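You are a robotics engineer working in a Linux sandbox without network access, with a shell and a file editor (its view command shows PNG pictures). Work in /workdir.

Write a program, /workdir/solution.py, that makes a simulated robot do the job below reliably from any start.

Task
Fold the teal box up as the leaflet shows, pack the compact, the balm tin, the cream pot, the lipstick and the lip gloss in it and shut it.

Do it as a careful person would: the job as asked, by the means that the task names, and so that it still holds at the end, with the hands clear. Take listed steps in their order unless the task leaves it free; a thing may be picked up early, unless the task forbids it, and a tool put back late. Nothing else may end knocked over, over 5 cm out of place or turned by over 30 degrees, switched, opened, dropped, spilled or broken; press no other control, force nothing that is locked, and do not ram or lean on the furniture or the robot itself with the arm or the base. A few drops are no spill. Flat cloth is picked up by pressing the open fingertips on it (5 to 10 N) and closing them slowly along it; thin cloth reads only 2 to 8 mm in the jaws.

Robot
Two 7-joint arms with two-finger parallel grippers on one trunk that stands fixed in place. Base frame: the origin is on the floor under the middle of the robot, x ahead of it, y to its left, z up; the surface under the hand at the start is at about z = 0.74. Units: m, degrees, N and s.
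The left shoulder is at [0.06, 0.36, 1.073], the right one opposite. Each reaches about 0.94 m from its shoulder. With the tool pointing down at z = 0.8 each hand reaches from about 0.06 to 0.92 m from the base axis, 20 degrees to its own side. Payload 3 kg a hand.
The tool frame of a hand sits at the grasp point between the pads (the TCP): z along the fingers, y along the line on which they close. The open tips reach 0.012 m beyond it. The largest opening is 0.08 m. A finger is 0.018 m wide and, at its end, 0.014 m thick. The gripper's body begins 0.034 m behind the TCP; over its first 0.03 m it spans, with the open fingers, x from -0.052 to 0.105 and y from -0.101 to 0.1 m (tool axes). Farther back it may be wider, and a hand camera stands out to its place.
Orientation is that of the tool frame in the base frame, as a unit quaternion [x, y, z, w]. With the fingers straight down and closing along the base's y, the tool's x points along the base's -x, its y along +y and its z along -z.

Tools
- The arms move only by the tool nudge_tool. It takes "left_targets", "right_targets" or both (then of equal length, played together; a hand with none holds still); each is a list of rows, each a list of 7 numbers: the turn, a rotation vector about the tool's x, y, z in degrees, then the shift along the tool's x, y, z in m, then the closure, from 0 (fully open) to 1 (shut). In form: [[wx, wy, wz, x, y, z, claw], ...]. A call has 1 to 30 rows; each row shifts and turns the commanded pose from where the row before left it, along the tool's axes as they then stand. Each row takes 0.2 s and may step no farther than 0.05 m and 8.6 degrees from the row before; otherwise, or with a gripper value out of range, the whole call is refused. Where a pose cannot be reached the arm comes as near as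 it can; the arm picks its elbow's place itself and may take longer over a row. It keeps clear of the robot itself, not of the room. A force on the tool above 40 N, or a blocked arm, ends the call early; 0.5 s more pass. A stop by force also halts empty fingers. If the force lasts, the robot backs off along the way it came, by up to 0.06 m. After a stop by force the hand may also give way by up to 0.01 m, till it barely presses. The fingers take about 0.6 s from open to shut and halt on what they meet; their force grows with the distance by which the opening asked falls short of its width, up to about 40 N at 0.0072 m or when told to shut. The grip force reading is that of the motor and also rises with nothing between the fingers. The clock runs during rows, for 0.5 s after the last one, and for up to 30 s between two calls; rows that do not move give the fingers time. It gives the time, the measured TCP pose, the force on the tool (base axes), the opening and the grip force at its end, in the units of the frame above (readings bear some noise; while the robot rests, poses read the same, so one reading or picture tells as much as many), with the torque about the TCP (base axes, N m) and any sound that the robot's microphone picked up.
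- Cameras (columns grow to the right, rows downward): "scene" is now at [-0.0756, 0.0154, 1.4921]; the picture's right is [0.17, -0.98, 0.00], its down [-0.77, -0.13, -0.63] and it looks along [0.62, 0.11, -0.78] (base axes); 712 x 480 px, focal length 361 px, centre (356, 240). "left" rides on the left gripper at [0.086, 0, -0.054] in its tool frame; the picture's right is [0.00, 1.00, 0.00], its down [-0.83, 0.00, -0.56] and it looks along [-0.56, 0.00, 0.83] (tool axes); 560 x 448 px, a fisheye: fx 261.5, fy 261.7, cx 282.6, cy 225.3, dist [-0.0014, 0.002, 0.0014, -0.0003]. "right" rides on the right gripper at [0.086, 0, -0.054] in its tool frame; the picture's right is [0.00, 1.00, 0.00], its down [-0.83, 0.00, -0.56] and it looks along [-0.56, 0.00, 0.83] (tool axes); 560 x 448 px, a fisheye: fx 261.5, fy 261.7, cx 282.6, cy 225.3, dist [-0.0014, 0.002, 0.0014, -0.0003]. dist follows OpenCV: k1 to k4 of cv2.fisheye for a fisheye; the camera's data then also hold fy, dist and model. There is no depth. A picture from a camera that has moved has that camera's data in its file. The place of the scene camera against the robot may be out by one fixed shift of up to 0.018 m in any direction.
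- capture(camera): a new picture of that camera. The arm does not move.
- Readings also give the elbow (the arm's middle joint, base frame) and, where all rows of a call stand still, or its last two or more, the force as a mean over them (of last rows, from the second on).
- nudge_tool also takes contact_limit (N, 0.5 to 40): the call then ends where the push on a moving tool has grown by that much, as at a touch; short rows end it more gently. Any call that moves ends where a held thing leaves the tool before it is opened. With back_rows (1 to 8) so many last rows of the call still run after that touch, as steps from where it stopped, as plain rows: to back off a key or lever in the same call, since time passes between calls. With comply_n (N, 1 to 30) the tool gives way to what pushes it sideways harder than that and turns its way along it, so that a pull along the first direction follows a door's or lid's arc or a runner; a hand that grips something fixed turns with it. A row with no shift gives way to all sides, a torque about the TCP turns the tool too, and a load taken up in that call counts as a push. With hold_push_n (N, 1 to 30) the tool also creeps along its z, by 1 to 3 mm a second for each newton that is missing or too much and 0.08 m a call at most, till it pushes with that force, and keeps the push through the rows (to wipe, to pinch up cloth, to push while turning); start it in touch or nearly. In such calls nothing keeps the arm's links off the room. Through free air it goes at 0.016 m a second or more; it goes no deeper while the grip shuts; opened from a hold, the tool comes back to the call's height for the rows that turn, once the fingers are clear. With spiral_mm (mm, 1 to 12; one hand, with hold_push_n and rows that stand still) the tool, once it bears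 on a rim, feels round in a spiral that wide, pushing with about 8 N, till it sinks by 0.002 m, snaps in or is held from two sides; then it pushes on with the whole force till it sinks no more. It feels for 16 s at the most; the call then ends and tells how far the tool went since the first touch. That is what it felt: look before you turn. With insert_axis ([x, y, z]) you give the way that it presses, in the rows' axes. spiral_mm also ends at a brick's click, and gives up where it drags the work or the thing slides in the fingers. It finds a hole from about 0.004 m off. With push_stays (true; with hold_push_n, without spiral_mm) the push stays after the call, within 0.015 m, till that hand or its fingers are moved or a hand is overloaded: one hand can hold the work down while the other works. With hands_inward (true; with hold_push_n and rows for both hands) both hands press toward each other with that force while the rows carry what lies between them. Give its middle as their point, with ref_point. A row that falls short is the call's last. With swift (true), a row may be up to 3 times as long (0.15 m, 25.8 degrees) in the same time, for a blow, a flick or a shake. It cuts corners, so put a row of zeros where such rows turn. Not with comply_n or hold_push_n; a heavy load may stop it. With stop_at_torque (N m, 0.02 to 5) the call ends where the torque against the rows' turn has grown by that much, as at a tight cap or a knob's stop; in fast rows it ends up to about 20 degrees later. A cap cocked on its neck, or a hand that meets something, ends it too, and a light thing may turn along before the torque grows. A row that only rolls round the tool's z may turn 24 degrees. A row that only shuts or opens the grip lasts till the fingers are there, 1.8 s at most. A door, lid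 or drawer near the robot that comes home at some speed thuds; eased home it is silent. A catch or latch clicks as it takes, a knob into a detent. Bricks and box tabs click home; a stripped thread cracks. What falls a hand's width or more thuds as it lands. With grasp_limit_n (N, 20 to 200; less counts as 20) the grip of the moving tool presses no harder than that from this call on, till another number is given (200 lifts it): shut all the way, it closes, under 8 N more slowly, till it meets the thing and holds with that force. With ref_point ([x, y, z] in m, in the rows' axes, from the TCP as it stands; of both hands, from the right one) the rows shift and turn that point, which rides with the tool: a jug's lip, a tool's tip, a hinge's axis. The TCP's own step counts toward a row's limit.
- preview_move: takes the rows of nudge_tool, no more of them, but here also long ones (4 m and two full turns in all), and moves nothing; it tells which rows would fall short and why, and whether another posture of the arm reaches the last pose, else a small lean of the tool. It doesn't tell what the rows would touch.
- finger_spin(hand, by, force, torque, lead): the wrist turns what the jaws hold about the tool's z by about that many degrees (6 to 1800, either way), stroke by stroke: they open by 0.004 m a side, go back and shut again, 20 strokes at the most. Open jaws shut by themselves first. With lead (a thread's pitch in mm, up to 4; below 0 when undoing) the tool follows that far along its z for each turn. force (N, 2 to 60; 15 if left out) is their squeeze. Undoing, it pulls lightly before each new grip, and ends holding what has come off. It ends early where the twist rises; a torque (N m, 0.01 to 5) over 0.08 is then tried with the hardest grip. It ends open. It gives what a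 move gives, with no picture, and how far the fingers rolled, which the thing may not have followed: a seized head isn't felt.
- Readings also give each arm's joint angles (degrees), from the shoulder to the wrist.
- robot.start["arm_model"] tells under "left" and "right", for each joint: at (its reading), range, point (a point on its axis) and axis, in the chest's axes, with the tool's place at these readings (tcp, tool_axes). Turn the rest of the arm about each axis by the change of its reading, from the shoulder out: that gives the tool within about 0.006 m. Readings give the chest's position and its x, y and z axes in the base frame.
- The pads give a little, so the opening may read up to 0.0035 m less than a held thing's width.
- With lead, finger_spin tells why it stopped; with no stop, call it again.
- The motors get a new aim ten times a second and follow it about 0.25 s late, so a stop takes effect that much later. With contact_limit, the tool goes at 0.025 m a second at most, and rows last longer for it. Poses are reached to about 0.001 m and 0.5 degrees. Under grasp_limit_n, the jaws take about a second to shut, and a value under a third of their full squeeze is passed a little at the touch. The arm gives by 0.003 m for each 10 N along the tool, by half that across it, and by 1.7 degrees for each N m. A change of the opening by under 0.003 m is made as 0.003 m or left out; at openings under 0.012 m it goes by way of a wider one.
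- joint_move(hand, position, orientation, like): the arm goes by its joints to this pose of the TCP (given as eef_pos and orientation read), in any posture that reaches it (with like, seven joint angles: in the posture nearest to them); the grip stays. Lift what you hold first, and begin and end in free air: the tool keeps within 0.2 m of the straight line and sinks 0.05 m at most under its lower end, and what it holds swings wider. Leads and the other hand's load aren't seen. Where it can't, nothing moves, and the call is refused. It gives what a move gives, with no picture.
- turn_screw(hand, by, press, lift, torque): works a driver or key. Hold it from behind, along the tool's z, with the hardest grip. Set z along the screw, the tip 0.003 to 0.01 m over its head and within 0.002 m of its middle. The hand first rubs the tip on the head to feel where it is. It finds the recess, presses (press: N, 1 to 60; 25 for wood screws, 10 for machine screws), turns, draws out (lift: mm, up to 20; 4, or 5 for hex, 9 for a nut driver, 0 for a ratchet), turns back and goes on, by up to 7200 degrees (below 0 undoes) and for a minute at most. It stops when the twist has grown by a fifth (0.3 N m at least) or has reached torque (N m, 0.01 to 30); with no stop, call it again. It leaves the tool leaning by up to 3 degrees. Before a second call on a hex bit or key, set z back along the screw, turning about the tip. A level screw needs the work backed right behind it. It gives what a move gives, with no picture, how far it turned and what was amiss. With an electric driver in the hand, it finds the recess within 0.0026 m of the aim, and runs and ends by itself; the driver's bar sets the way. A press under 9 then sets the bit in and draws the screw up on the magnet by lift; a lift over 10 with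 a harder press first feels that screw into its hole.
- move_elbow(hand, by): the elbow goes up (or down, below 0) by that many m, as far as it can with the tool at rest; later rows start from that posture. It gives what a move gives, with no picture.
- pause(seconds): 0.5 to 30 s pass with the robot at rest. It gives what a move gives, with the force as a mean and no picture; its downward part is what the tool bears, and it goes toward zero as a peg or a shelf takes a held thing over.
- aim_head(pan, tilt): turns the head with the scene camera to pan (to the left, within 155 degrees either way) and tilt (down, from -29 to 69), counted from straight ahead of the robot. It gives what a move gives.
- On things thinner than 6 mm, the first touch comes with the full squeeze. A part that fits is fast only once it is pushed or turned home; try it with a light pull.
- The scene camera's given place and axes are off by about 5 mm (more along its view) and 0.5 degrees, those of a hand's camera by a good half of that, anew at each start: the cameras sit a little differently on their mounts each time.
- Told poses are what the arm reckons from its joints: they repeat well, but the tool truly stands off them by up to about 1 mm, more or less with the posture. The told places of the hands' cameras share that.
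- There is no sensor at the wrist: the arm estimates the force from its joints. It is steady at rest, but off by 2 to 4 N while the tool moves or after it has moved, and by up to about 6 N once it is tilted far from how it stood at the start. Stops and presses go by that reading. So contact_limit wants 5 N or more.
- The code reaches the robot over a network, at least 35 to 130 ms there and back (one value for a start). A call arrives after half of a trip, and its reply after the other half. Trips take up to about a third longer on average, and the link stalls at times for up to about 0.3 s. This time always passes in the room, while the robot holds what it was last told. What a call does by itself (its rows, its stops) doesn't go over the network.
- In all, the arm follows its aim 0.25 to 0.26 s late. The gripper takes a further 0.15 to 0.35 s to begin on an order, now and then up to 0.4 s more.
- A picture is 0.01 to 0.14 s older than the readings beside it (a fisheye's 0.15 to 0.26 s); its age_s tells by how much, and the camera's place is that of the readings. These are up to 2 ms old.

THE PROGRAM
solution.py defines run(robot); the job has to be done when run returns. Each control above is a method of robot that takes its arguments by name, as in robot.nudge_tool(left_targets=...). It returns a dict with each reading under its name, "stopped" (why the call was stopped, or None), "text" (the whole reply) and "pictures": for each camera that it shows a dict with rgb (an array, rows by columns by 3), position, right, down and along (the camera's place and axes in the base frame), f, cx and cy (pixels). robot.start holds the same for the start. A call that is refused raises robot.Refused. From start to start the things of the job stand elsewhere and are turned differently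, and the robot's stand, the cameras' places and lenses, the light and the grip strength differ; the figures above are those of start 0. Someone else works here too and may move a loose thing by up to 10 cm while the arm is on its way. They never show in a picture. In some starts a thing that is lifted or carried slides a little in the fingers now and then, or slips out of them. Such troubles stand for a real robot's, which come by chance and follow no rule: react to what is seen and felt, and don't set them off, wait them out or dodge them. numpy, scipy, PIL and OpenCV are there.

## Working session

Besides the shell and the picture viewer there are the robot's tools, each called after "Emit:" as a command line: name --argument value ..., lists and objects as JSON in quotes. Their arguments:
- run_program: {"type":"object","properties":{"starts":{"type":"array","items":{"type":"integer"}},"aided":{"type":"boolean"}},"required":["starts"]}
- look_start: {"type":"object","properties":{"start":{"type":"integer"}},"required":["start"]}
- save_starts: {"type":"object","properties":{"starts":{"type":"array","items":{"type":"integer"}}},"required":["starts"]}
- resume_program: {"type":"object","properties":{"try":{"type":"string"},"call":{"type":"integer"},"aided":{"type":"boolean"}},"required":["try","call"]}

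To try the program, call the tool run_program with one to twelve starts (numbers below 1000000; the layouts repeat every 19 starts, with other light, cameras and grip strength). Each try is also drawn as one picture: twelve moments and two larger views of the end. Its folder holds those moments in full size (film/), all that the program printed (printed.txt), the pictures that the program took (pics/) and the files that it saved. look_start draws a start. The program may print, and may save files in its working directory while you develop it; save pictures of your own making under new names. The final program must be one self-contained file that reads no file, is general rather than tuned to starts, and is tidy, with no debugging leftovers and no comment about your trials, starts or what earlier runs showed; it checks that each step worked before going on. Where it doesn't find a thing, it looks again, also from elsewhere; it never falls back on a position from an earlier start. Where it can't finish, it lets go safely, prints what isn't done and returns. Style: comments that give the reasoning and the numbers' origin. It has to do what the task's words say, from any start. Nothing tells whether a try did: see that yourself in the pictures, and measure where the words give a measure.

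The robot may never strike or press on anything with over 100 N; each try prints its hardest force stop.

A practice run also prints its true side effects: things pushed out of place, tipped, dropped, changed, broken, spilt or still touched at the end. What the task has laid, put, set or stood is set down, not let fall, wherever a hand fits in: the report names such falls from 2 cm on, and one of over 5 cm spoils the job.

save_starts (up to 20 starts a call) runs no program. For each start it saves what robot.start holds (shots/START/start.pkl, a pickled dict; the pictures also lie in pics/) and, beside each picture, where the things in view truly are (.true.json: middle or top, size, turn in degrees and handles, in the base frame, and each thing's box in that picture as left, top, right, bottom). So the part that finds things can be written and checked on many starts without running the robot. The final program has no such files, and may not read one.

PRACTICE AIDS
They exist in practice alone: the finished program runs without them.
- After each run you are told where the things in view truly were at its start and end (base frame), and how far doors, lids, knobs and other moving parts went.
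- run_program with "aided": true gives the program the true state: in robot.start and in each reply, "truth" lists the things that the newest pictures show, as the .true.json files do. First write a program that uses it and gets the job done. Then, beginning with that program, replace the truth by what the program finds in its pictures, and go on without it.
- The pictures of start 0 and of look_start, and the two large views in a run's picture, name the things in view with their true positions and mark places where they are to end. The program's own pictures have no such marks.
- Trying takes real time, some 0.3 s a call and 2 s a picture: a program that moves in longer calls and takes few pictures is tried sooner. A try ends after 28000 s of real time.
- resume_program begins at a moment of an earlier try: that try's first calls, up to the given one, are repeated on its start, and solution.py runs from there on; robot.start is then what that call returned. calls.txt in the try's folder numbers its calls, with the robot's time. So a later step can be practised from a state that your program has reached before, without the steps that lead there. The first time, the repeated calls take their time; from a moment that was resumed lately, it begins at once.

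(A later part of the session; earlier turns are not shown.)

```bash
cd /workdir; ls runs/012_start8; for s in 8 9 6 14; do sed 's/ l\[[^]]*\]/ /; s/, /,/g' runs/012_start$s/log.txt; done
```

```text
calls.txt
film
film.png
log.txt
pics
printed.txt
solution.py
   ! off 2 left [-0.1 -0.4  7.9] 0.2 ["left joints allow a turn about the tool's z of: [280.0,-120.0]"]
2 pin:  F[-7.5,4.7,20.6] box[0,0,1],0,0 
pad 0
4 down: r[-119.9,-44.3,1.4] F[1.3,-3.3,4.4] box[0,0,1],0,0 
5 edge: r[-113.0,-43.8,1.4] F[-5.6,-1.4,6.8] box[0,0,1],0,0 
6 0: r[-112.1,-44.3,1.6] F[-3.9,-1.0,0.6]  F[-6.2,3.6,20.6] box[1,0,1],0,0 
7 2: r[-111.6,-44.7,2.0] F[-3.1,-0.6,-0.4]  F[-5.7,3.2,20.3] box[1,0,1],0,0 
8 4: r[-111.7,-44.9,3.9] F[-3.9,-2.1,-0.7]  F[-6.0,3.1,20.8] box[1,0,1],0,0 rs=3
9 8: r[-111.4,-44.7,7.3] F[-2.5,-1.1,-0.7]  F[-5.5,3.1,20.0] box[1,0,1],0,0 rs=6
10 12: r[-109.5,-44.4,11.7] F[0.2,-0.6,-0.5]  F[-5.5,3.0,19.8] box[1,0,1],0,0 
11 16: r[-108.1,-45.1,15.9] F[0.4,-0.0,-0.9]  F[-5.5,3.4,20.0] box[1,0,1],0,0 
12 20: r[-107.5,-44.8,18.9] F[0.1,-0.1,-0.6]  F[-5.2,3.0,19.8] box[1,0,1],0,0 
13 25: r[-105.4,-44.3,23.3] F[0.1,-0.6,-0.7]  F[-5.2,3.0,19.8] box[1,0,1],0,0 
14 30: r[-103.8,-44.7,26.9] F[0.5,-0.7,-0.5]  F[-5.2,3.0,19.9] box[1,0,1],0,0 
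15 free: r[-118.4,-44.7,27.3] F[0.7,-0.4,-0.6]  F[-5.3,3.3,20.3] box[1,0,1],0,0 
18 flat: box[2,0,1],0,0 
20 down: r[-118.2,-44.3,1.2] F[-0.8,-3.0,3.6] box[2,0,1],0,0 
   ! 21 stopped stopped in row 4 (right hand): the force on the tool passed its limit at 40 N (the readings are from after the stop); the commanded pose is now the measured one
21 edge: r[-114.2,-44.1,1.6] F[1.6,-1.4,-0.7] box[2,0,1],0,0 
22 0: r[-108.5,-45.1,1.6] F[-2.0,-2.3,3.2]  F[0.9,-0.3,2.7] box[5,0,1],0,0 
23 2: r[-107.6,-45.2,2.4] F[-0.3,-1.7,-0.2]  F[0.8,-0.3,3.3] box[6,0,1],1,0 
24 4: r[-107.2,-45.3,4.6] F[-0.0,-1.7,-0.3]  F[0.6,-0.4,2.9] box[6,0,1],1,0 
25 8: r[-107.4,-45.2,7.6] F[0.1,-1.5,-0.3]  F[0.8,-0.3,2.7] box[6,0,1],1,0 
26 12: r[-106.9,-45.3,11.8] F[0.1,-1.7,0.9]  F[0.4,-1.1,3.3] box[6,0,1],1,0 
27 16: r[-105.7,-44.9,15.1] F[-0.0,-1.8,-0.1]  F[0.5,-0.5,2.5] box[6,0,1],1,0 
28 20: r[-104.8,-44.7,18.0] F[0.2,-1.2,0.4]  F[0.5,-0.7,2.8] box[6,0,1],1,0 
29 25: r[-102.6,-45.5,22.7] F[0.1,-1.4,0.6]  F[0.4,-0.8,3.0] box[6,0,1],1,0 
30 30: r[-100.5,-45.2,26.5] F[0.3,-1.8,0.3]  F[0.5,-0.8,2.8] box[6,0,1],1,0 
31 free: r[-115.5,-44.9,26.7] F[-0.0,-0.7,-0.1]  F[0.5,-0.8,3.2] box[6,0,1],1,0 
34 flat: box[6,0,1],1,0 
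   ! off 2 left [-0.1  0.   8.4] 0.5 ["left joints allow a turn about the tool's z of: [280.0,-120.0]"]
2 pin:  F[-6.8,4.2,21.3] box[0,0,1],0,0 
back 0
4 down: r[-172.8,-45.6,0.5] F[-0.8,-1.7,4.7] box[0,0,1],0,0 
   ! 5 stopped stopped in row 4 (right hand): the force on the tool passed its limit at 40 N (the readings are from after the stop); the commanded pose is now the measured one
5 edge: r[-170.0,-45.2,0.9] F[0.0,0.1,0.0] box[0,0,1],0,0 
6 0: r[-164.5,-45.1,0.9] F[-3.9,-1.8,3.8]  F[0.3,-1.2,1.9] box[2,0,1],0,0 
7 2: r[-163.7,-45.3,1.5] F[-0.9,-1.5,0.3]  F[0.8,-0.9,1.8] box[3,0,1],0,0 rs=1
8 4: r[-163.9,-45.3,3.6] F[-2.2,0.4,0.5]  F[1.0,-0.9,1.9] box[3,0,1],0,0 rs=2
9 8: r[-162.9,-44.9,7.6] F[0.4,0.1,1.3]  F[1.0,-0.7,1.5] box[4,0,1],0,0 rs=1
10 12: r[-162.9,-44.9,10.6] F[-0.7,0.8,1.0]  F[0.6,-0.8,2.2] box[3,0,1],0,0 rs=1
11 16: r[-161.8,-45.0,14.3] F[-1.6,0.4,-1.0]  F[1.0,-1.0,1.4] box[3,0,1],0,0 rs=1
12 20: r[-160.1,-44.8,18.0] F[-1.4,-0.8,-0.7]  F[0.5,-0.8,2.1] box[3,0,1],0,0 rs=1
13 25: r[-159.0,-44.9,22.2] F[-0.3,-0.5,-1.3]  F[0.8,-1.0,1.6] box[3,0,1],0,0 rs=1
14 30: r[-156.6,-44.4,25.5] F[-1.0,-0.9,-1.4]  F[0.2,-1.3,2.2] box[3,0,1],0,0 rs=1
15 free: r[-172.0,-44.9,25.8] F[1.8,-0.5,-0.5]  F[-0.0,-1.3,2.5] box[3,0,1],0,0 rs=1
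18 flat: box[3,1,1],0,0 
20 down: r[-170.1,-44.4,0.8] F[0.6,-2.4,6.0] box[4,1,1],0,0 
21 edge: r[-163.1,-44.8,0.7] F[-7.2,-1.9,8.4] box[4,1,1],0,0 
22 0: r[-162.7,-44.9,0.7] F[-5.2,-1.4,4.3]  F[0.4,-1.6,1.8] box[4,1,1],0,0 
23 2: r[-160.5,-45.2,1.5] F[-2.2,-1.3,-0.9]  F[0.7,-1.1,1.9] box[6,1,1],1,0 
24 4: r[-161.0,-45.2,3.8] F[-0.7,-1.0,-0.1]  F[0.7,-1.1,2.0] box[6,1,1],1,0 rs=3
25 8: r[-160.6,-45.3,6.5] F[-3.1,-1.5,-1.2]  F[1.0,-1.0,2.3] box[6,1,1],1,0 rs=6
26 12: r[-159.7,-45.3,10.4] F[-0.7,-1.5,-0.5]  F[1.2,-1.0,2.2] box[6,1,2],1,1 fw=1 lfe=1 rs=8
27 16: r[-159.1,-45.5,13.9] F[-1.0,-0.9,-1.4]  F[1.2,-1.4,2.4] box[7,1,3],1,1 fw=1 lfe=1 rfe=1 rs=11
28 20: r[-158.2,-45.5,17.2] F[-2.0,-1.5,-0.1]  F[1.5,-1.7,2.4] box[7,1,3],1,2 fw=2 lfe=2 rfe=1 rs=12
29 25: r[-156.8,-45.5,21.7] F[-2.7,-1.3,-1.4]  F[2.1,-1.6,2.3] box[7,1,4],1,3 fw=2 lfe=2 rfe=2 rs=16
30 30: r[-154.4,-45.6,25.6] F[-3.3,-1.6,-1.6]  F[2.6,-1.1,1.6] box[8,1,4],1,3 fw=3 lfe=2 rfe=2 rs=20
31 free: r[-169.0,-45.1,26.7] F[0.7,0.2,0.2]  F[1.3,-0.7,2.5] box[8,1,1],1,0 lfe=1 rfe=1 rs=3
34 flat: box[8,1,1],1,0 lfe=1 rfe=1 rs=3
   ! off 2 left [ 0.2 -0.3  7.9] 0.3 ["left joints allow a turn about the tool's z of: [260.0,-100.0]"]
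2 pin:  F[-8.4,6.0,16.9] box[0,0,1],0,0 
pad 4
4 down: r[-119.1,-44.5,1.7] F[-1.2,3.1,3.6] box[0,0,1],0,0 
5 edge: r[-112.2,-44.7,1.3] F[-8.2,1.2,6.6] box[0,0,1],0,0 
6 0: r[-112.2,-44.7,1.3] F[-7.1,1.3,4.4]  F[-6.7,5.0,16.0] box[0,0,1],0,0 
7 2: r[-111.4,-45.0,1.9] F[-5.3,0.9,-0.9]  F[-5.2,3.1,14.9] box[1,0,1],0,0 
8 4: r[-111.0,-45.2,3.4] F[-5.4,0.9,-1.2]  F[-5.0,2.9,15.2] box[1,0,1],0,0 rs=2
9 8: r[-110.4,-45.4,7.2] F[-4.4,-0.5,-2.2]  F[-4.6,3.0,14.9] box[2,0,1],0,0 rs=6
10 12: r[-107.3,-45.2,12.3] F[-0.9,0.8,0.2]  F[-3.7,2.0,16.3] box[2,0,1],0,0 
11 16: r[-105.7,-45.2,15.6] F[-2.0,-0.4,0.1]  F[-3.7,1.9,16.1] box[2,0,1],0,0 
12 20: r[-105.2,-45.0,18.8] F[-1.3,-0.6,0.2]  F[-3.4,1.8,15.8] box[2,0,1],0,0 
13 25: r[-102.4,-45.0,22.6] F[-1.7,-0.1,-0.5]  F[-3.5,1.8,16.1] box[2,0,1],0,0 
14 30: r[-99.6,-45.3,27.1] F[-1.2,0.1,-0.4]  F[-3.7,1.8,16.3] box[2,0,1],0,0 
15 free: r[-114.2,-45.0,27.0] F[1.1,-0.0,0.3]  F[-3.6,1.8,16.4] box[2,0,1],0,0 
18 flat: box[2,0,1],0,0 
20 down: r[-117.1,-44.6,1.5] F[-1.6,-0.5,5.6] box[2,0,1],0,0 
21 edge: r[-110.3,-44.3,1.3] F[-7.1,1.9,8.1] box[2,0,1],0,0 
22 0: r[-110.3,-44.3,1.3] F[-6.4,2.0,5.9]  F[-2.3,0.9,14.1] box[2,0,1],0,0 
23 2: r[-110.1,-44.6,1.6] F[-5.3,0.0,1.2]  F[-2.7,1.3,14.5] box[2,0,1],0,0 
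24 4: r[-109.6,-44.8,3.4] F[-7.2,1.0,0.9]  F[-2.2,0.8,14.1] box[3,0,1],0,0 rs=2
25 8: r[-109.0,-44.9,6.6] F[-7.2,0.5,0.0]  F[-1.3,0.3,13.3] box[3,0,1],1,0 rs=6
26 12: r[-108.4,-45.1,9.8] F[-5.7,0.5,-1.0]  F[-1.1,0.2,13.7] box[3,0,1],1,0 rs=10
27 16: r[-103.4,-45.1,15.1] F[-1.7,-0.3,-0.8]  F[-0.8,0.1,14.1] box[4,-1,1],1,0 
28 20: r[-102.3,-45.0,19.2] F[-0.8,0.1,-1.5]  F[-0.4,0.1,13.7] box[4,-1,1],1,0 
29 25: r[-100.4,-44.9,22.7] F[-0.6,1.1,-2.6]  F[-0.5,0.2,13.6] box[4,-1,1],1,0 
30 30: r[-97.2,-45.2,26.9] F[0.0,1.2,-0.2]  F[-0.1,0.1,13.3] box[4,-1,1],1,0 
31 free: r[-112.1,-44.7,27.5] F[-0.4,0.4,0.1]  F[-0.3,0.0,13.3] box[4,-1,1],1,0 
34 flat: box[4,-1,1],1,0 
   ! off 2 left [0.2 0.1 7.9] 0.4 ["left joints allow a turn about the tool's z of: [280.0,-120.0]"]
2 pin:  F[-6.2,7.1,20.2] box[0,0,1],0,0 
back 4
4 down: r[-172.6,-44.7,0.7] F[-0.3,-1.8,6.4] box[0,0,1],0,0 
5 edge: r[-165.7,-44.8,0.9] F[-4.6,-3.5,8.7] box[0,0,1],0,0 
6 0: r[-165.5,-44.8,0.9] F[-3.3,-2.4,3.5]  F[-5.1,6.0,19.6] box[0,0,1],0,0 
7 2: r[-165.2,-45.0,2.3] F[-2.8,-1.8,1.5]  F[-4.8,5.8,19.4] box[1,0,1],0,0 rs=2
8 4: r[-165.0,-45.3,3.4] F[-3.3,-1.8,1.3]  F[-4.3,5.7,18.8] box[1,0,1],0,0 rs=3
9 8: r[-164.4,-45.6,7.1] F[-4.0,-1.5,1.1]  F[-4.0,5.3,18.7] box[1,0,1],0,0 rs=7
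10 12: r[-163.7,-45.7,10.4] F[-3.9,-1.5,1.1]  F[-3.9,5.4,18.8] box[1,0,1],0,0 rs=11
11 16: r[-161.7,-46.3,13.9] F[-5.2,-1.6,1.1]  F[-3.1,3.8,18.2] box[2,-1,1],0,0 rs=15
12 20: r[-160.6,-46.2,17.0] F[-5.7,-2.9,1.9]  F[-3.3,3.8,18.6] box[2,-1,1],0,0 rs=18
13 25: r[-158.7,-46.3,21.8] F[-7.0,-2.7,2.6]  F[-2.9,3.7,18.2] box[2,-1,1],1,0 rs=24
14 30: r[-156.3,-46.3,26.1] F[-7.3,-3.0,3.0]  F[-2.8,3.9,18.3] box[2,-1,1],1,0 rs=29
15 free: r[-168.0,-44.7,26.8] F[1.0,-0.6,2.0]  F[-2.7,3.2,18.5] box[2,-1,1],1,0 rs=9
18 flat: box[2,-1,1],1,0 rs=7
20 down: r[-170.8,-45.0,0.7] F[0.2,-0.4,3.7] box[2,-1,1],1,0 rs=7
21 edge: r[-163.2,-44.6,0.6] F[-6.8,0.8,8.2] box[2,-1,1],1,0 rs=7
22 0: r[-163.0,-44.7,0.6] F[-5.7,1.6,3.1]  F[-0.7,3.4,17.8] box[3,-1,1],1,0 rs=7
23 2: r[-162.1,-44.8,2.8] F[-4.4,-1.4,1.9]  F[-1.2,3.4,18.0] box[3,-1,1],1,0 rs=9
24 4: r[-162.1,-44.7,3.9] F[-3.5,-0.8,1.1]  F[-1.1,3.6,18.0] box[3,-1,1],1,0 rs=10
25 8: r[-161.2,-44.7,7.9] F[-3.4,2.0,1.2]  F[-0.5,3.4,17.1] box[3,-1,1],1,0 rs=15
26 12: r[-160.4,-44.5,11.3] F[-3.4,-1.1,0.9]  F[-0.4,3.4,17.1] box[3,-1,1],1,0 rs=19
27 16: r[-158.5,-44.9,14.8] F[-5.7,2.3,2.0]  F[-0.7,3.0,17.9] box[3,-1,1],1,0 rs=23
28 20: r[-157.2,-44.8,18.1] F[-4.3,-0.1,2.3]  F[-0.2,3.1,16.9] box[3,-1,1],1,0 rs=27
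29 25: r[-154.6,-45.0,22.3] F[-5.4,1.0,2.0]  F[-0.4,3.0,17.6] box[3,-1,1],1,0 rs=32
30 30: r[-151.4,-44.9,27.0] F[-4.1,0.7,1.6]  F[-0.5,2.6,17.8] box[3,-1,1],1,0 rs=39
31 free: r[-165.7,-45.1,26.8] F[1.0,-0.2,0.6]  F[-0.7,3.1,17.8] box[3,-1,1],1,0 rs=15
34 flat: box[3,-1,1],1,0 rs=9
```

```bash
cd /workdir; head -8 runs/011_start2/printed.txt | cut -c1-600
```

```text
2 pin: l[1.0, 104.8, 2.7] F[-6.0, 5.7, 16.0] box[0, 0, 1],0,0 
   ! off 3 right [  9.6 -57.3 145.7] 1.5 ["right hand out of reach, approached as far as the arm can: row 2 (row 2: the arm would meet the robot's body; short by 0.007 m and 0.0 degrees)", "right joints allow a turn about the tool's z of: [150.0, 0.0]"]
4 down: r[-109.5, -102.4, 146.4] F[-0.4, 0.2, -0.3] box[0, 0, 1],0,0 
   ! off 5 right [  9.4 -56.8 145.2] 1.4 ["right joints allow a turn about the tool's z of: [160.0, -10.0]"]
5 edge: r[-100.2, -101.9, 146.0] F[-0.6, 1.3, -0.2] box[0, 0, 1],0,0 
   ! off 6 right [  9.6 -56.9 145.1] 1.5 ["right joints allow a turn about the tool's z of: [180.0, -130.0]"]
6 30: r[-93.4, -102.0, 172.9] F[-0.5, 1.4, -2.0] box[0, 0, 1],0,0 
   ! off 7 right [ 10.2 -57.2 144.1] 1.5 ["right joints allow a turn about the tool's z of: [240.0, -180.0]"]
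```

```bash
cd /workdir; ls; ls dev runs; cat dev/lib1.py; nproc; free -g
```

```text
dev
m.png
m2.png
pics
runs
shots
show.py
solution.py
start0
dev:
cam.py
kin.py
lib0.py
lib1.py
mont.py

runs:
002_start7
003_start7
004_start8
005_start8
006_start8
007_start8
008_start8
009_start8
010_start8
010_start9
011_start2
011_start6
011_start8
011_start9
012_start14
012_start6
012_start8
012_start9
import numpy as np, time, cv2, json, os, pickle
from scipy.spatial.transform import Rotation as Rot
def frame(z, x=None, y=None):
    z=np.array(z,float); z/=np.linalg.norm(z)
    if x is not None:
        x=np.array(x,float); x-=z*(x@z); x/=np.linalg.norm(x); y=np.cross(z,x)
    else:
        y=np.array(y,float); y-=z*(y@z); y/=np.linalg.norm(y); x=np.cross(y,z)
    return np.column_stack([x,y,z])
def rot(ax,deg): return Rot.from_euler(ax,deg,degrees=True).as_matrix()
def ori(head,lx=0,ly=0):
    "camera heading, lean of the wrist toward +x, toward +y"
    return rot('x',-ly)@rot('y',lx)@rot('z',head)@np.diag([1.,-1,-1])
sind=lambda a:np.sin(np.radians(a)); cosd=lambda a:np.cos(np.radians(a))
L,R='left','right'
class Bot:
    "poses in box frame, mm, of the fingertips' end centre; z=0 board top"
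    def __init__(s,robot,tag='a'):
        s.robot=robot; s.r=dict(robot.start); s.n=0
        if s.r.get('clock',1)>0:
            st=pickle.load(open('/workdir/dev/state_%s.pkl'%tag,'rb')); s.__dict__.update(st); return
        b=[t for t in s.r['truth'] if t['name']=='teal box'][0]
        s.C=np.array(b['centre']); s.C[2]=0.748; s.B=rot('z',b['yaw']-180)
        s.cmd={h:s.meas(h) for h in (L,R)}; s.cl={L:0.,R:0.}
    def mark(s,tag):
        pickle.dump({k:v for k,v in s.__dict__.items() if k!='robot'},open('/workdir/dev/state_%s.pkl'%tag,'wb')); print('MARK',tag,s.n)
    def meas(s,h):
        M=s.B.T@Rot.from_quat(s.r[h+'_orientation']).as_matrix()
        return s.B.T@(np.array(s.r[h+'_eef_pos'])-s.C)*1000+12*M[:,2],M
    def force(s,h): return s.B.T@np.array(s.r[h+'_wrist_force'])
    def call(s,name,**k):
        r=getattr(s.robot,name)(**k); s.n+=1; s.last=r
        s.r.update({a:b for a,b in r.items() if a!='pictures'})
        for a,b in r.items():
            if ('sound' in a or 'hear' in a or a=='stopped') and b: print('   !',s.n,a,b)
        return r
    def cap(s,*cs):
        for c in cs: s.call('capture',camera=c)
    def path(s,wps,step=40,turn=8,**k):
        "wps: list of {hand:(p,M,closure)}; None keeps"
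        hs=[h for h in (L,R) if any(h in w for w in wps)]; rows={h:[] for h in hs}
        for w in wps:
            n=1;seg={}
            for h in hs:
                p0,M0=s.cmd[h]; t=list(w.get(h,()))+[None]*3
                p1=p0 if t[0] is None else np.array(t[0],float); M1=M0 if t[1] is None else t[1]
                if t[2] is not None: s.cl[h]=t[2]
                v=Rot.from_matrix(M0.T@M1).as_rotvec(); seg[h]=(p0,M0,p1,v); s.cmd[h]=(p1,M1)
                n=max(n,int(np.ceil(np.linalg.norm(p1-p0)/w.get('step',step)-0.05)),int(np.ceil(np.degrees(np.linalg.norm(v))/turn)))
            for h in hs:
                p0,M0,p1,v=seg[h]; M=M0; q=p0-12*M0[:,2]
                for i in range(1,n+1):
                    M2=M0@Rot.from_rotvec(v*i/n).as_matrix(); q2=p0+(p1-p0)*i/n-12*M2[:,2]
                    dw=np.round(Rot.from_matrix(M.T@M2).as_rotvec(degrees=True),2); dq=np.round(M.T@(q2-q),1)
                    rows[h].append([float(a) for a in (*dw,*(dq/1000),s.cl[h])]); q=q+M@dq; M=M@Rot.from_rotvec(dw,degrees=True).as_matrix()
                s.cmd[h]=(q+12*M[:,2],M)
        for i in range(0,len(rows[hs[0]]),30):
            r=s.call('nudge_tool',**{h+'_targets':rows[h][i:i+30] for h in hs},**k)
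            if r['stopped']:
                for h in hs: s.cmd[h]=s.meas(h)
                return r['stopped']
        for h in hs:
            e=s.meas(h)[0]-s.cmd[h][0]; a=np.degrees(Rot.from_matrix(s.meas(h)[1].T@s.cmd[h][1]).magnitude())
            if np.linalg.norm(e)>7 or a>3: print('   ! off',s.n,h,e.round(1),round(a,1),[l for l in r['text'].split('\n') if not l.startswith(('left_','right_','chest','head','clock'))])
    def go(s,h,p=None,M=None,c=None,**k): return s.path([{h:(p,M,c)}],**k)
    def via(s,h,ps,M=None,c=None,**k): return s.path([{h:(p,M,c)} for p in ps],**k)
    def rel(s,h,d,**k): return s.go(h,s.cmd[h][0]+np.array(d),**k)
    def truth(s): return {t['name']:t for t in s.r.get('truth',[])}
    def rep(s,tag,*hs):
        T=s.truth(); out=f'{s.n} {tag}:'
        for h in hs: out+=f' {h[0]}{s.meas(h)[0].round(1).tolist()} F{s.force(h).round(1).tolist()}'
        b=T.get('teal box')
        if b: out+=f" box{(s.B.T@(np.array(b['centre'])-s.C)*1000).round().astype(int).tolist()},{b['yaw']%360-180:.0f},{b['tilt']}"
        out+=' '+' '.join(''.join(w[0] for w in n.split()[2:])+f"={t['now']:.0f}" for n,t in sorted(T.items()) if 'now' in t and abs(t['now'])>0.6)
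        print(out)
def padat(P,M,out,half=40):
    "tips' centre that puts the bottom edge of the pad on the side `out` at P"
    sg=np.sign(M[:,1]@np.array(out,float)); return np.array(P,float)-sg*half*M[:,1]
def print(*a):
    with open('log.txt','a') as f: f.write(' '.join(map(str,a))+'\n')
2
               total        used        free      shared  buff/cache   available
Mem:               3           0           3           0           0           3
Swap:              0           0           0
```

```bash
cd /workdir; cat dev/cam.py dev/kin.py dev/mont.py show.py; diff solution.py dev/lib1.py
```

```text
import numpy as np, json, cv2
from PIL import Image
def load(f):
    p=json.load(open(f[:-4]+'.json')); p['rgb']=np.array(Image.open(f).convert('RGB')); return p
def project(pic,P):
    d=np.asarray(P,float)-np.array(pic['position'])
    x,y,z=d@np.array(pic['right']),d@np.array(pic['down']),d@np.array(pic['along'])
    if pic.get('model')=='fisheye':
        r=np.hypot(x,y)+1e-12;t=np.arctan2(r,z);k=pic['dist']
        td=t*(1+k[0]*t**2+k[1]*t**4+k[2]*t**6+k[3]*t**8)
        return np.stack([pic['cx']+pic['f']*td*x/r,pic['cy']+pic['fy']*td*y/r],-1)
    return np.stack([pic['cx']+pic['f']*x/z,pic['cy']+pic['f']*y/z],-1)
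def top(pic,c,hx,hy,res,z):
    xs=c[0]+hx-np.arange(int(2*hx/res))*res; ys=c[1]+hy-np.arange(int(2*hy/res))*res
    X,Y=np.meshgrid(xs,ys,indexing='ij'); uv=project(pic,np.stack([X,Y,X*0+z],-1)).astype(np.float32)
    return cv2.remap(pic['rgb'],uv[...,0],uv[...,1],cv2.INTER_CUBIC)
import numpy as np, pickle, sys
sys.path.insert(0,'/workdir/dev')
from lib1 import *
from scipy.optimize import least_squares
AM=pickle.load(open('/workdir/shots/0/start.pkl','rb'))['arm_model']
def fk(h,q):
    m=AM[h]; M=np.eye(3); t=np.array([0,0,1.073]); pts=[]
    for a,p,d in zip(m['axis'],m['point'],np.array(q)-m['at']):
        Rj=Rot.from_rotvec(np.array(a)/np.linalg.norm(a)*np.radians(d)).as_matrix(); p=np.array(p)
        pts.append(t+M@p); t=t+M@(p-Rj@p); M=M@Rj
    return t+M@np.array(m['tcp']),M@np.array(m['tool_axes']).T,pts
def ik(h,tip,M,mg=4):
    m=AM[h]; lo,hi=np.array(m['range']).T; p=np.array(tip)-0.012*M[:,2]; best=None
    for d7 in (0,-100,100):
        q0=np.array(m['at']); q0[6]+=d7; q0=np.clip(q0,lo+mg+1,hi-mg-1)
        def f(q):
            a,B,_=fk(h,q); return np.r_[(a-p)*1000,(B-M).ravel()*200,q[2]*0.002]
        r=least_squares(f,q0,bounds=(lo+mg,hi-mg),max_nfev=60); e=np.linalg.norm(r.fun[:-1])
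        if best is None or e<best[0]: best=(e,r.x)
        if e<0.5: break
    return best
if __name__=='__main__':
    for lean in (-20,0,15,30,45):
        print(lean,[(r,round(ik(R,[0.06+r,-0.36,0.75],ori(180,-lean))[0])) for r in (0.12,0.15,0.18,0.21,0.24,0.27,0.3,0.35,0.78,0.80,0.82,0.85,0.88,0.91,0.94)])
import sys
from PIL import Image, ImageDraw
# usage: mont.py out cols scale files...
out,cols,sc=sys.argv[1],int(sys.argv[2]),float(sys.argv[3]); fs=sys.argv[4:]
ims=[]
for f in fs:
    im=Image.open(f).convert('RGB')
    if f.endswith('left.png') or f.endswith('right.png'): im=im.rotate(180)
    im=im.resize((int(im.width*sc),int(im.height*sc)),Image.BICUBIC); ImageDraw.Draw(im).text((3,3),f.split('/')[-1],fill='yellow'); ims.append(im)
w=max(i.width for i in ims);h=max(i.height for i in ims)
W=Image.new('RGB',(w*cols,h*((len(ims)+cols-1)//cols)))
for i,im in enumerate(ims): W.paste(im,(w*(i%cols),h*(i//cols)))
W.save(out)
import json,sys,glob
def things(s):
    d={}
    for f in sorted(glob.glob(f'shots/{s}/pics/*.true.json')):
        for t in json.load(open(f))['things']:
            t=dict(t);t.pop('box',None);d[t['name']]=t
    return d
if __name__=='__main__':
  for s in sys.argv[1:]:
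    print('==',s)
    for k,t in sorted(things(s).items()): print(t)
81,98d80
< def run(robot):
<     b=Bot(robot)
<     v={-94:0,-44:1,-144:2,-77:3}[round(b.C[1]*1000)]
<     b.path([{L:([0,105,150],ori(180,8),0),R:([-60,-100,200],ori(-90),0)}])
<     b.path([{L:([0,105,20],)},{L:([0,105,6],),'step':6},{L:([0,105,-5],),'step':1.5}]); b.rep('pin',L)
<     name,lean,c=[('pad',1.6,0),('back',-3,1),('pad',1.6,0),('back',-3,1)][v]
<     grow=[0,0,4,4][v]
<     print(name,grow)
<     for s in (-1,-1):
<         M=ori(-90,lean*s); y=-45; x0=(b.truth()['teal box']['centre'][0]-b.C[0])*1000
<         P=lambda u,z:padat([x0+s*(101+u),y,z],M,[s,0,0],40 if c==0 else -13.5)
<         b.path([{R:(P(60,80),M,c)},{R:(P(60,20),)},{R:(P(59,4),),'step':6},{R:(P(58,-1.5),),'step':1.2}]); b.cap(R); b.rep('down',R)
<         b.go(R,P(49,-1.5),step=1.5); b.rep('edge',R)
<         tip=lambda a:P(52*cosd(a)-3-grow*min(a,30)/30,52*sind(a))
<         for a in (0,2,4,8,12,16,20,25,30):
<             b.go(R,tip(a)); b.rep(f'{a}',R,L)
<         b.rel(R,[-15,0,0],step=2); b.rep('free',R,L)
<         b.via(R,[P(60,40),P(35 if c else 20,40),P(35 if c else 20,6)],step=10); b.go(R,P(35 if c else 20,0),step=1.5);b.rel(R,[0,0,40]); b.rep('flat')
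```

View /workdir/start0/pics/000_scene.png

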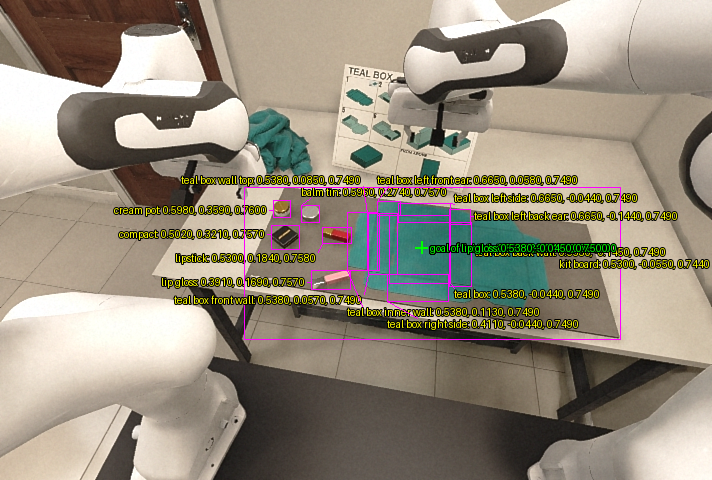

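```bash
cd /workdir; ls runs/002_start7 runs/002_start7/pics runs/003_start7/pics | head -80; python3 show.py 0; cat runs/012_start8/log.txt | head -40
```

```text
runs/002_start7:
calls.txt
film
film.png
pics
printed.txt
solution.py

runs/002_start7/pics:
000_left.json
000_left.png
000_right.json
000_right.png
000_scene.json
000_scene.png
002_right.json
002_right.png

runs/003_start7/pics:
000_left.json
000_left.png
000_right.json
000_right.png
000_scene.json
000_scene.png
002_right.json
002_right.png
004_right.json
004_right.png
007_right.json
007_right.png
009_right.json
009_right.png
011_right.json
011_right.png
014_right.json
014_right.png
018_left.json
018_left.png
019_scene.json
019_scene.png
== 0
{'name': 'balm tin', 'centre': [0.596, 0.274, 0.757], 'size': [0.05, 0.05, 0.019], 'yaw': -25.0, 'tilt': 0, 'foot_top_z': [0.748, 0.767]}
{'name': 'compact', 'centre': [0.502, 0.321, 0.757], 'size': [0.054, 0.054, 0.018], 'yaw': 148.0, 'tilt': 0, 'foot_top_z': [0.748, 0.766]}
{'name': 'cream pot', 'centre': [0.598, 0.359, 0.76], 'size': [0.044, 0.044, 0.024], 'yaw': 39.0, 'tilt': 0, 'foot_top_z': [0.748, 0.772]}
{'name': 'kit board', 'centre': [0.53, -0.055, 0.744], 'size': [0.88, 0.34, 0.008], 'yaw': -90.0, 'tilt': 0, 'foot_top_z': [0.74, 0.748]}
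{'name': 'lip gloss', 'centre': [0.391, 0.169, 0.757], 'size': [0.096, 0.018, 0.018], 'yaw': 118.0, 'tilt': 0, 'foot_top_z': [0.748, 0.766]}
{'name': 'lipstick', 'centre': [0.53, 0.184, 0.758], 'size': [0.074, 0.021, 0.021], 'yaw': -98.0, 'tilt': 0, 'foot_top_z': [0.748, 0.769]}
{'name': 'teal box', 'centre': [0.538, -0.044, 0.749], 'size': [0.202, 0.149, 0.002], 'yaw': 180.0, 'tilt': 0, 'foot_top_z': [0.748, 0.75]}
{'name': 'teal box back wall', 'centre': [0.538, -0.145, 0.749], 'moves': 'turns', 'axis': [-1.0, 0.0, 0.0], 'pivot': [0.538, -0.118, 0.749], 'now': -0.0, 'shut_open': [90.0, 0.0]}
{'name': 'teal box front wall', 'centre': [0.538, 0.057, 0.749], 'moves': 'turns', 'axis': [1.0, 0.0, 0.0], 'pivot': [0.538, 0.031, 0.749], 'now': -0.0, 'shut_open': [90.0, 0.0]}
{'name': 'teal box inner wall', 'centre': [0.538, 0.113, 0.749], 'handles': [[0.538, 0.131, 0.749]], 'moves': 'turns', 'axis': [1.0, 0.0, 0.0], 'pivot': [0.538, 0.088, 0.749], 'now': -0.0, 'shut_open': [90.0, 0.0]}
{'name': 'teal box inside', 'top': [0.538, -0.045, 0.75], 'size': [0.176, 0.116], 'yaw': 180.0}
{'name': 'teal box left back ear', 'centre': [0.665, -0.144, 0.749], 'handles': [[0.654, -0.165, 0.749]], 'moves': 'turns', 'axis': [-1.0, 0.0, 0.0], 'pivot': [0.665, -0.116, 0.749], 'now': 0.0, 'shut_open': [90.0, 0.0]}
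{'name': 'teal box left front ear', 'centre': [0.665, 0.058, 0.749], 'handles': [[0.654, 0.08, 0.749]], 'moves': 'turns', 'axis': [1.0, 0.0, 0.0], 'pivot': [0.665, 0.028, 0.749], 'now': -0.0, 'shut_open': [90.0, 0.0]}
{'name': 'teal box left side', 'centre': [0.665, -0.044, 0.749], 'moves': 'turns', 'axis': [0.0, -1.0, 0.0], 'pivot': [0.639, -0.044, 0.749], 'now': 0.0, 'shut_open': [90.0, 0.0]}
{'name': 'teal box right side', 'centre': [0.411, -0.044, 0.749], 'moves': 'turns', 'axis': [0.0, 1.0, 0.0], 'pivot': [0.437, -0.044, 0.749], 'now': 0.0, 'shut_open': [90.0, 0.0]}
{'name': 'teal box wall top', 'centre': [0.538, 0.085, 0.749], 'moves': 'turns', 'axis': [1.0, 0.0, 0.0], 'pivot': [0.538, 0.083, 0.749], 'now': -0.0, 'shut_open': [90.0, 0.0]}
   ! off 2 left [-0.1 -0.4  7.9] 0.2 ["left joints allow a turn about the tool's z of: [280.0, -120.0]"]
2 pin: l[-0.1, 104.6, 2.9] F[-7.5, 4.7, 20.6] box[0, 0, 1],0,0 
pad 0
4 down: r[-119.9, -44.3, 1.4] F[1.3, -3.3, 4.4] box[0, 0, 1],0,0 
5 edge: r[-113.0, -43.8, 1.4] F[-5.6, -1.4, 6.8] box[0, 0, 1],0,0 
6 0: r[-112.1, -44.3, 1.6] F[-3.9, -1.0, 0.6] l[0.4, 104.3, 2.8] F[-6.2, 3.6, 20.6] box[1, 0, 1],0,0 
7 2: r[-111.6, -44.7, 2.0] F[-3.1, -0.6, -0.4] l[0.5, 104.2, 2.8] F[-5.7, 3.2, 20.3] box[1, 0, 1],0,0 
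8 4: r[-111.7, -44.9, 3.9] F[-3.9, -2.1, -0.7] l[0.6, 104.1, 2.8] F[-6.0, 3.1, 20.8] box[1, 0, 1],0,0 rs=3
9 8: r[-111.4, -44.7, 7.3] F[-2.5, -1.1, -0.7] l[0.6, 104.1, 2.8] F[-5.5, 3.1, 20.0] box[1, 0, 1],0,0 rs=6
10 12: r[-109.5, -44.4, 11.7] F[0.2, -0.6, -0.5] l[0.6, 104.1, 2.8] F[-5.5, 3.0, 19.8] box[1, 0, 1],0,0 
11 16: r[-108.1, -45.1, 15.9] F[0.4, -0.0, -0.9] l[0.7, 104.1, 2.8] F[-5.5, 3.4, 20.0] box[1, 0, 1],0,0 
12 20: r[-107.5, -44.8, 18.9] F[0.1, -0.1, -0.6] l[0.7, 104.1, 2.8] F[-5.2, 3.0, 19.8] box[1, 0, 1],0,0 
13 25: r[-105.4, -44.3, 23.3] F[0.1, -0.6, -0.7] l[0.7, 104.1, 2.8] F[-5.2, 3.0, 19.8] box[1, 0, 1],0,0 
14 30: r[-103.8, -44.7, 26.9] F[0.5, -0.7, -0.5] l[0.7, 104.1, 2.8] F[-5.2, 3.0, 19.9] box[1, 0, 1],0,0 
15 free: r[-118.4, -44.7, 27.3] F[0.7, -0.4, -0.6] l[0.7, 104.0, 2.8] F[-5.3, 3.3, 20.3] box[1, 0, 1],0,0 
18 flat: box[2, 0, 1],0,0 
20 down: r[-118.2, -44.3, 1.2] F[-0.8, -3.0, 3.6] box[2, 0, 1],0,0 
   ! 21 stopped stopped in row 4 (right hand): the force on the tool passed its limit at 40 N (the readings are from after the stop); the commanded pose is now the measured one
21 edge: r[-114.2, -44.1, 1.6] F[1.6, -1.4, -0.7] box[2, 0, 1],0,0 
22 0: r[-108.5, -45.1, 1.6] F[-2.0, -2.3, 3.2] l[1.0, 103.9, 3.5] F[0.9, -0.3, 2.7] box[5, 0, 1],0,0 
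23 2: r[-107.6, -45.2, 2.4] F[-0.3, -1.7, -0.2] l[1.1, 103.8, 3.5] F[0.8, -0.3, 3.3] box[6, 0, 1],1,0 
24 4: r[-107.2, -45.3, 4.6] F[-0.0, -1.7, -0.3] l[1.1, 103.8, 3.6] F[0.6, -0.4, 2.9] box[6, 0, 1],1,0 
25 8: r[-107.4, -45.2, 7.6] F[0.1, -1.5, -0.3] l[1.0, 103.7, 3.6] F[0.8, -0.3, 2.7] box[6, 0, 1],1,0 
26 12: r[-106.9, -45.3, 11.8] F[0.1, -1.7, 0.9] l[1.0, 103.7, 3.6] F[0.4, -1.1, 3.3] box[6, 0, 1],1,0 
27 16: r[-105.7, -44.9, 15.1] F[-0.0, -1.8, -0.1] l[1.0, 103.7, 3.6] F[0.5, -0.5, 2.5] box[6, 0, 1],1,0 
28 20: r[-104.8, -44.7, 18.0] F[0.2, -1.2, 0.4] l[1.0, 103.7, 3.6] F[0.5, -0.7, 2.8] box[6, 0, 1],1,0 
29 25: r[-102.6, -45.5, 22.7] F[0.1, -1.4, 0.6] l[1.0, 103.7, 3.6] F[0.4, -0.8, 3.0] box[6, 0, 1],1,0 
30 30: r[-100.5, -45.2, 26.5] F[0.3, -1.8, 0.3] l[1.0, 103.7, 3.6] F[0.5, -0.8, 2.8] box[6, 0, 1],1,0 
31 free: r[-115.5, -44.9, 26.7] F[-0.0, -0.7, -0.1] l[1.0, 103.7, 3.6] F[0.5, -0.8, 3.2] box[6, 0, 1],1,0 
34 flat: box[6, 0, 1],1,0 
```

```bash
cd /workdir; python3 dev/mont.py m.png 3 1 runs/003_start7/pics/00[2479]_right.png runs/003_start7/pics/01[14]_right.png
```

```text
(no output)
```

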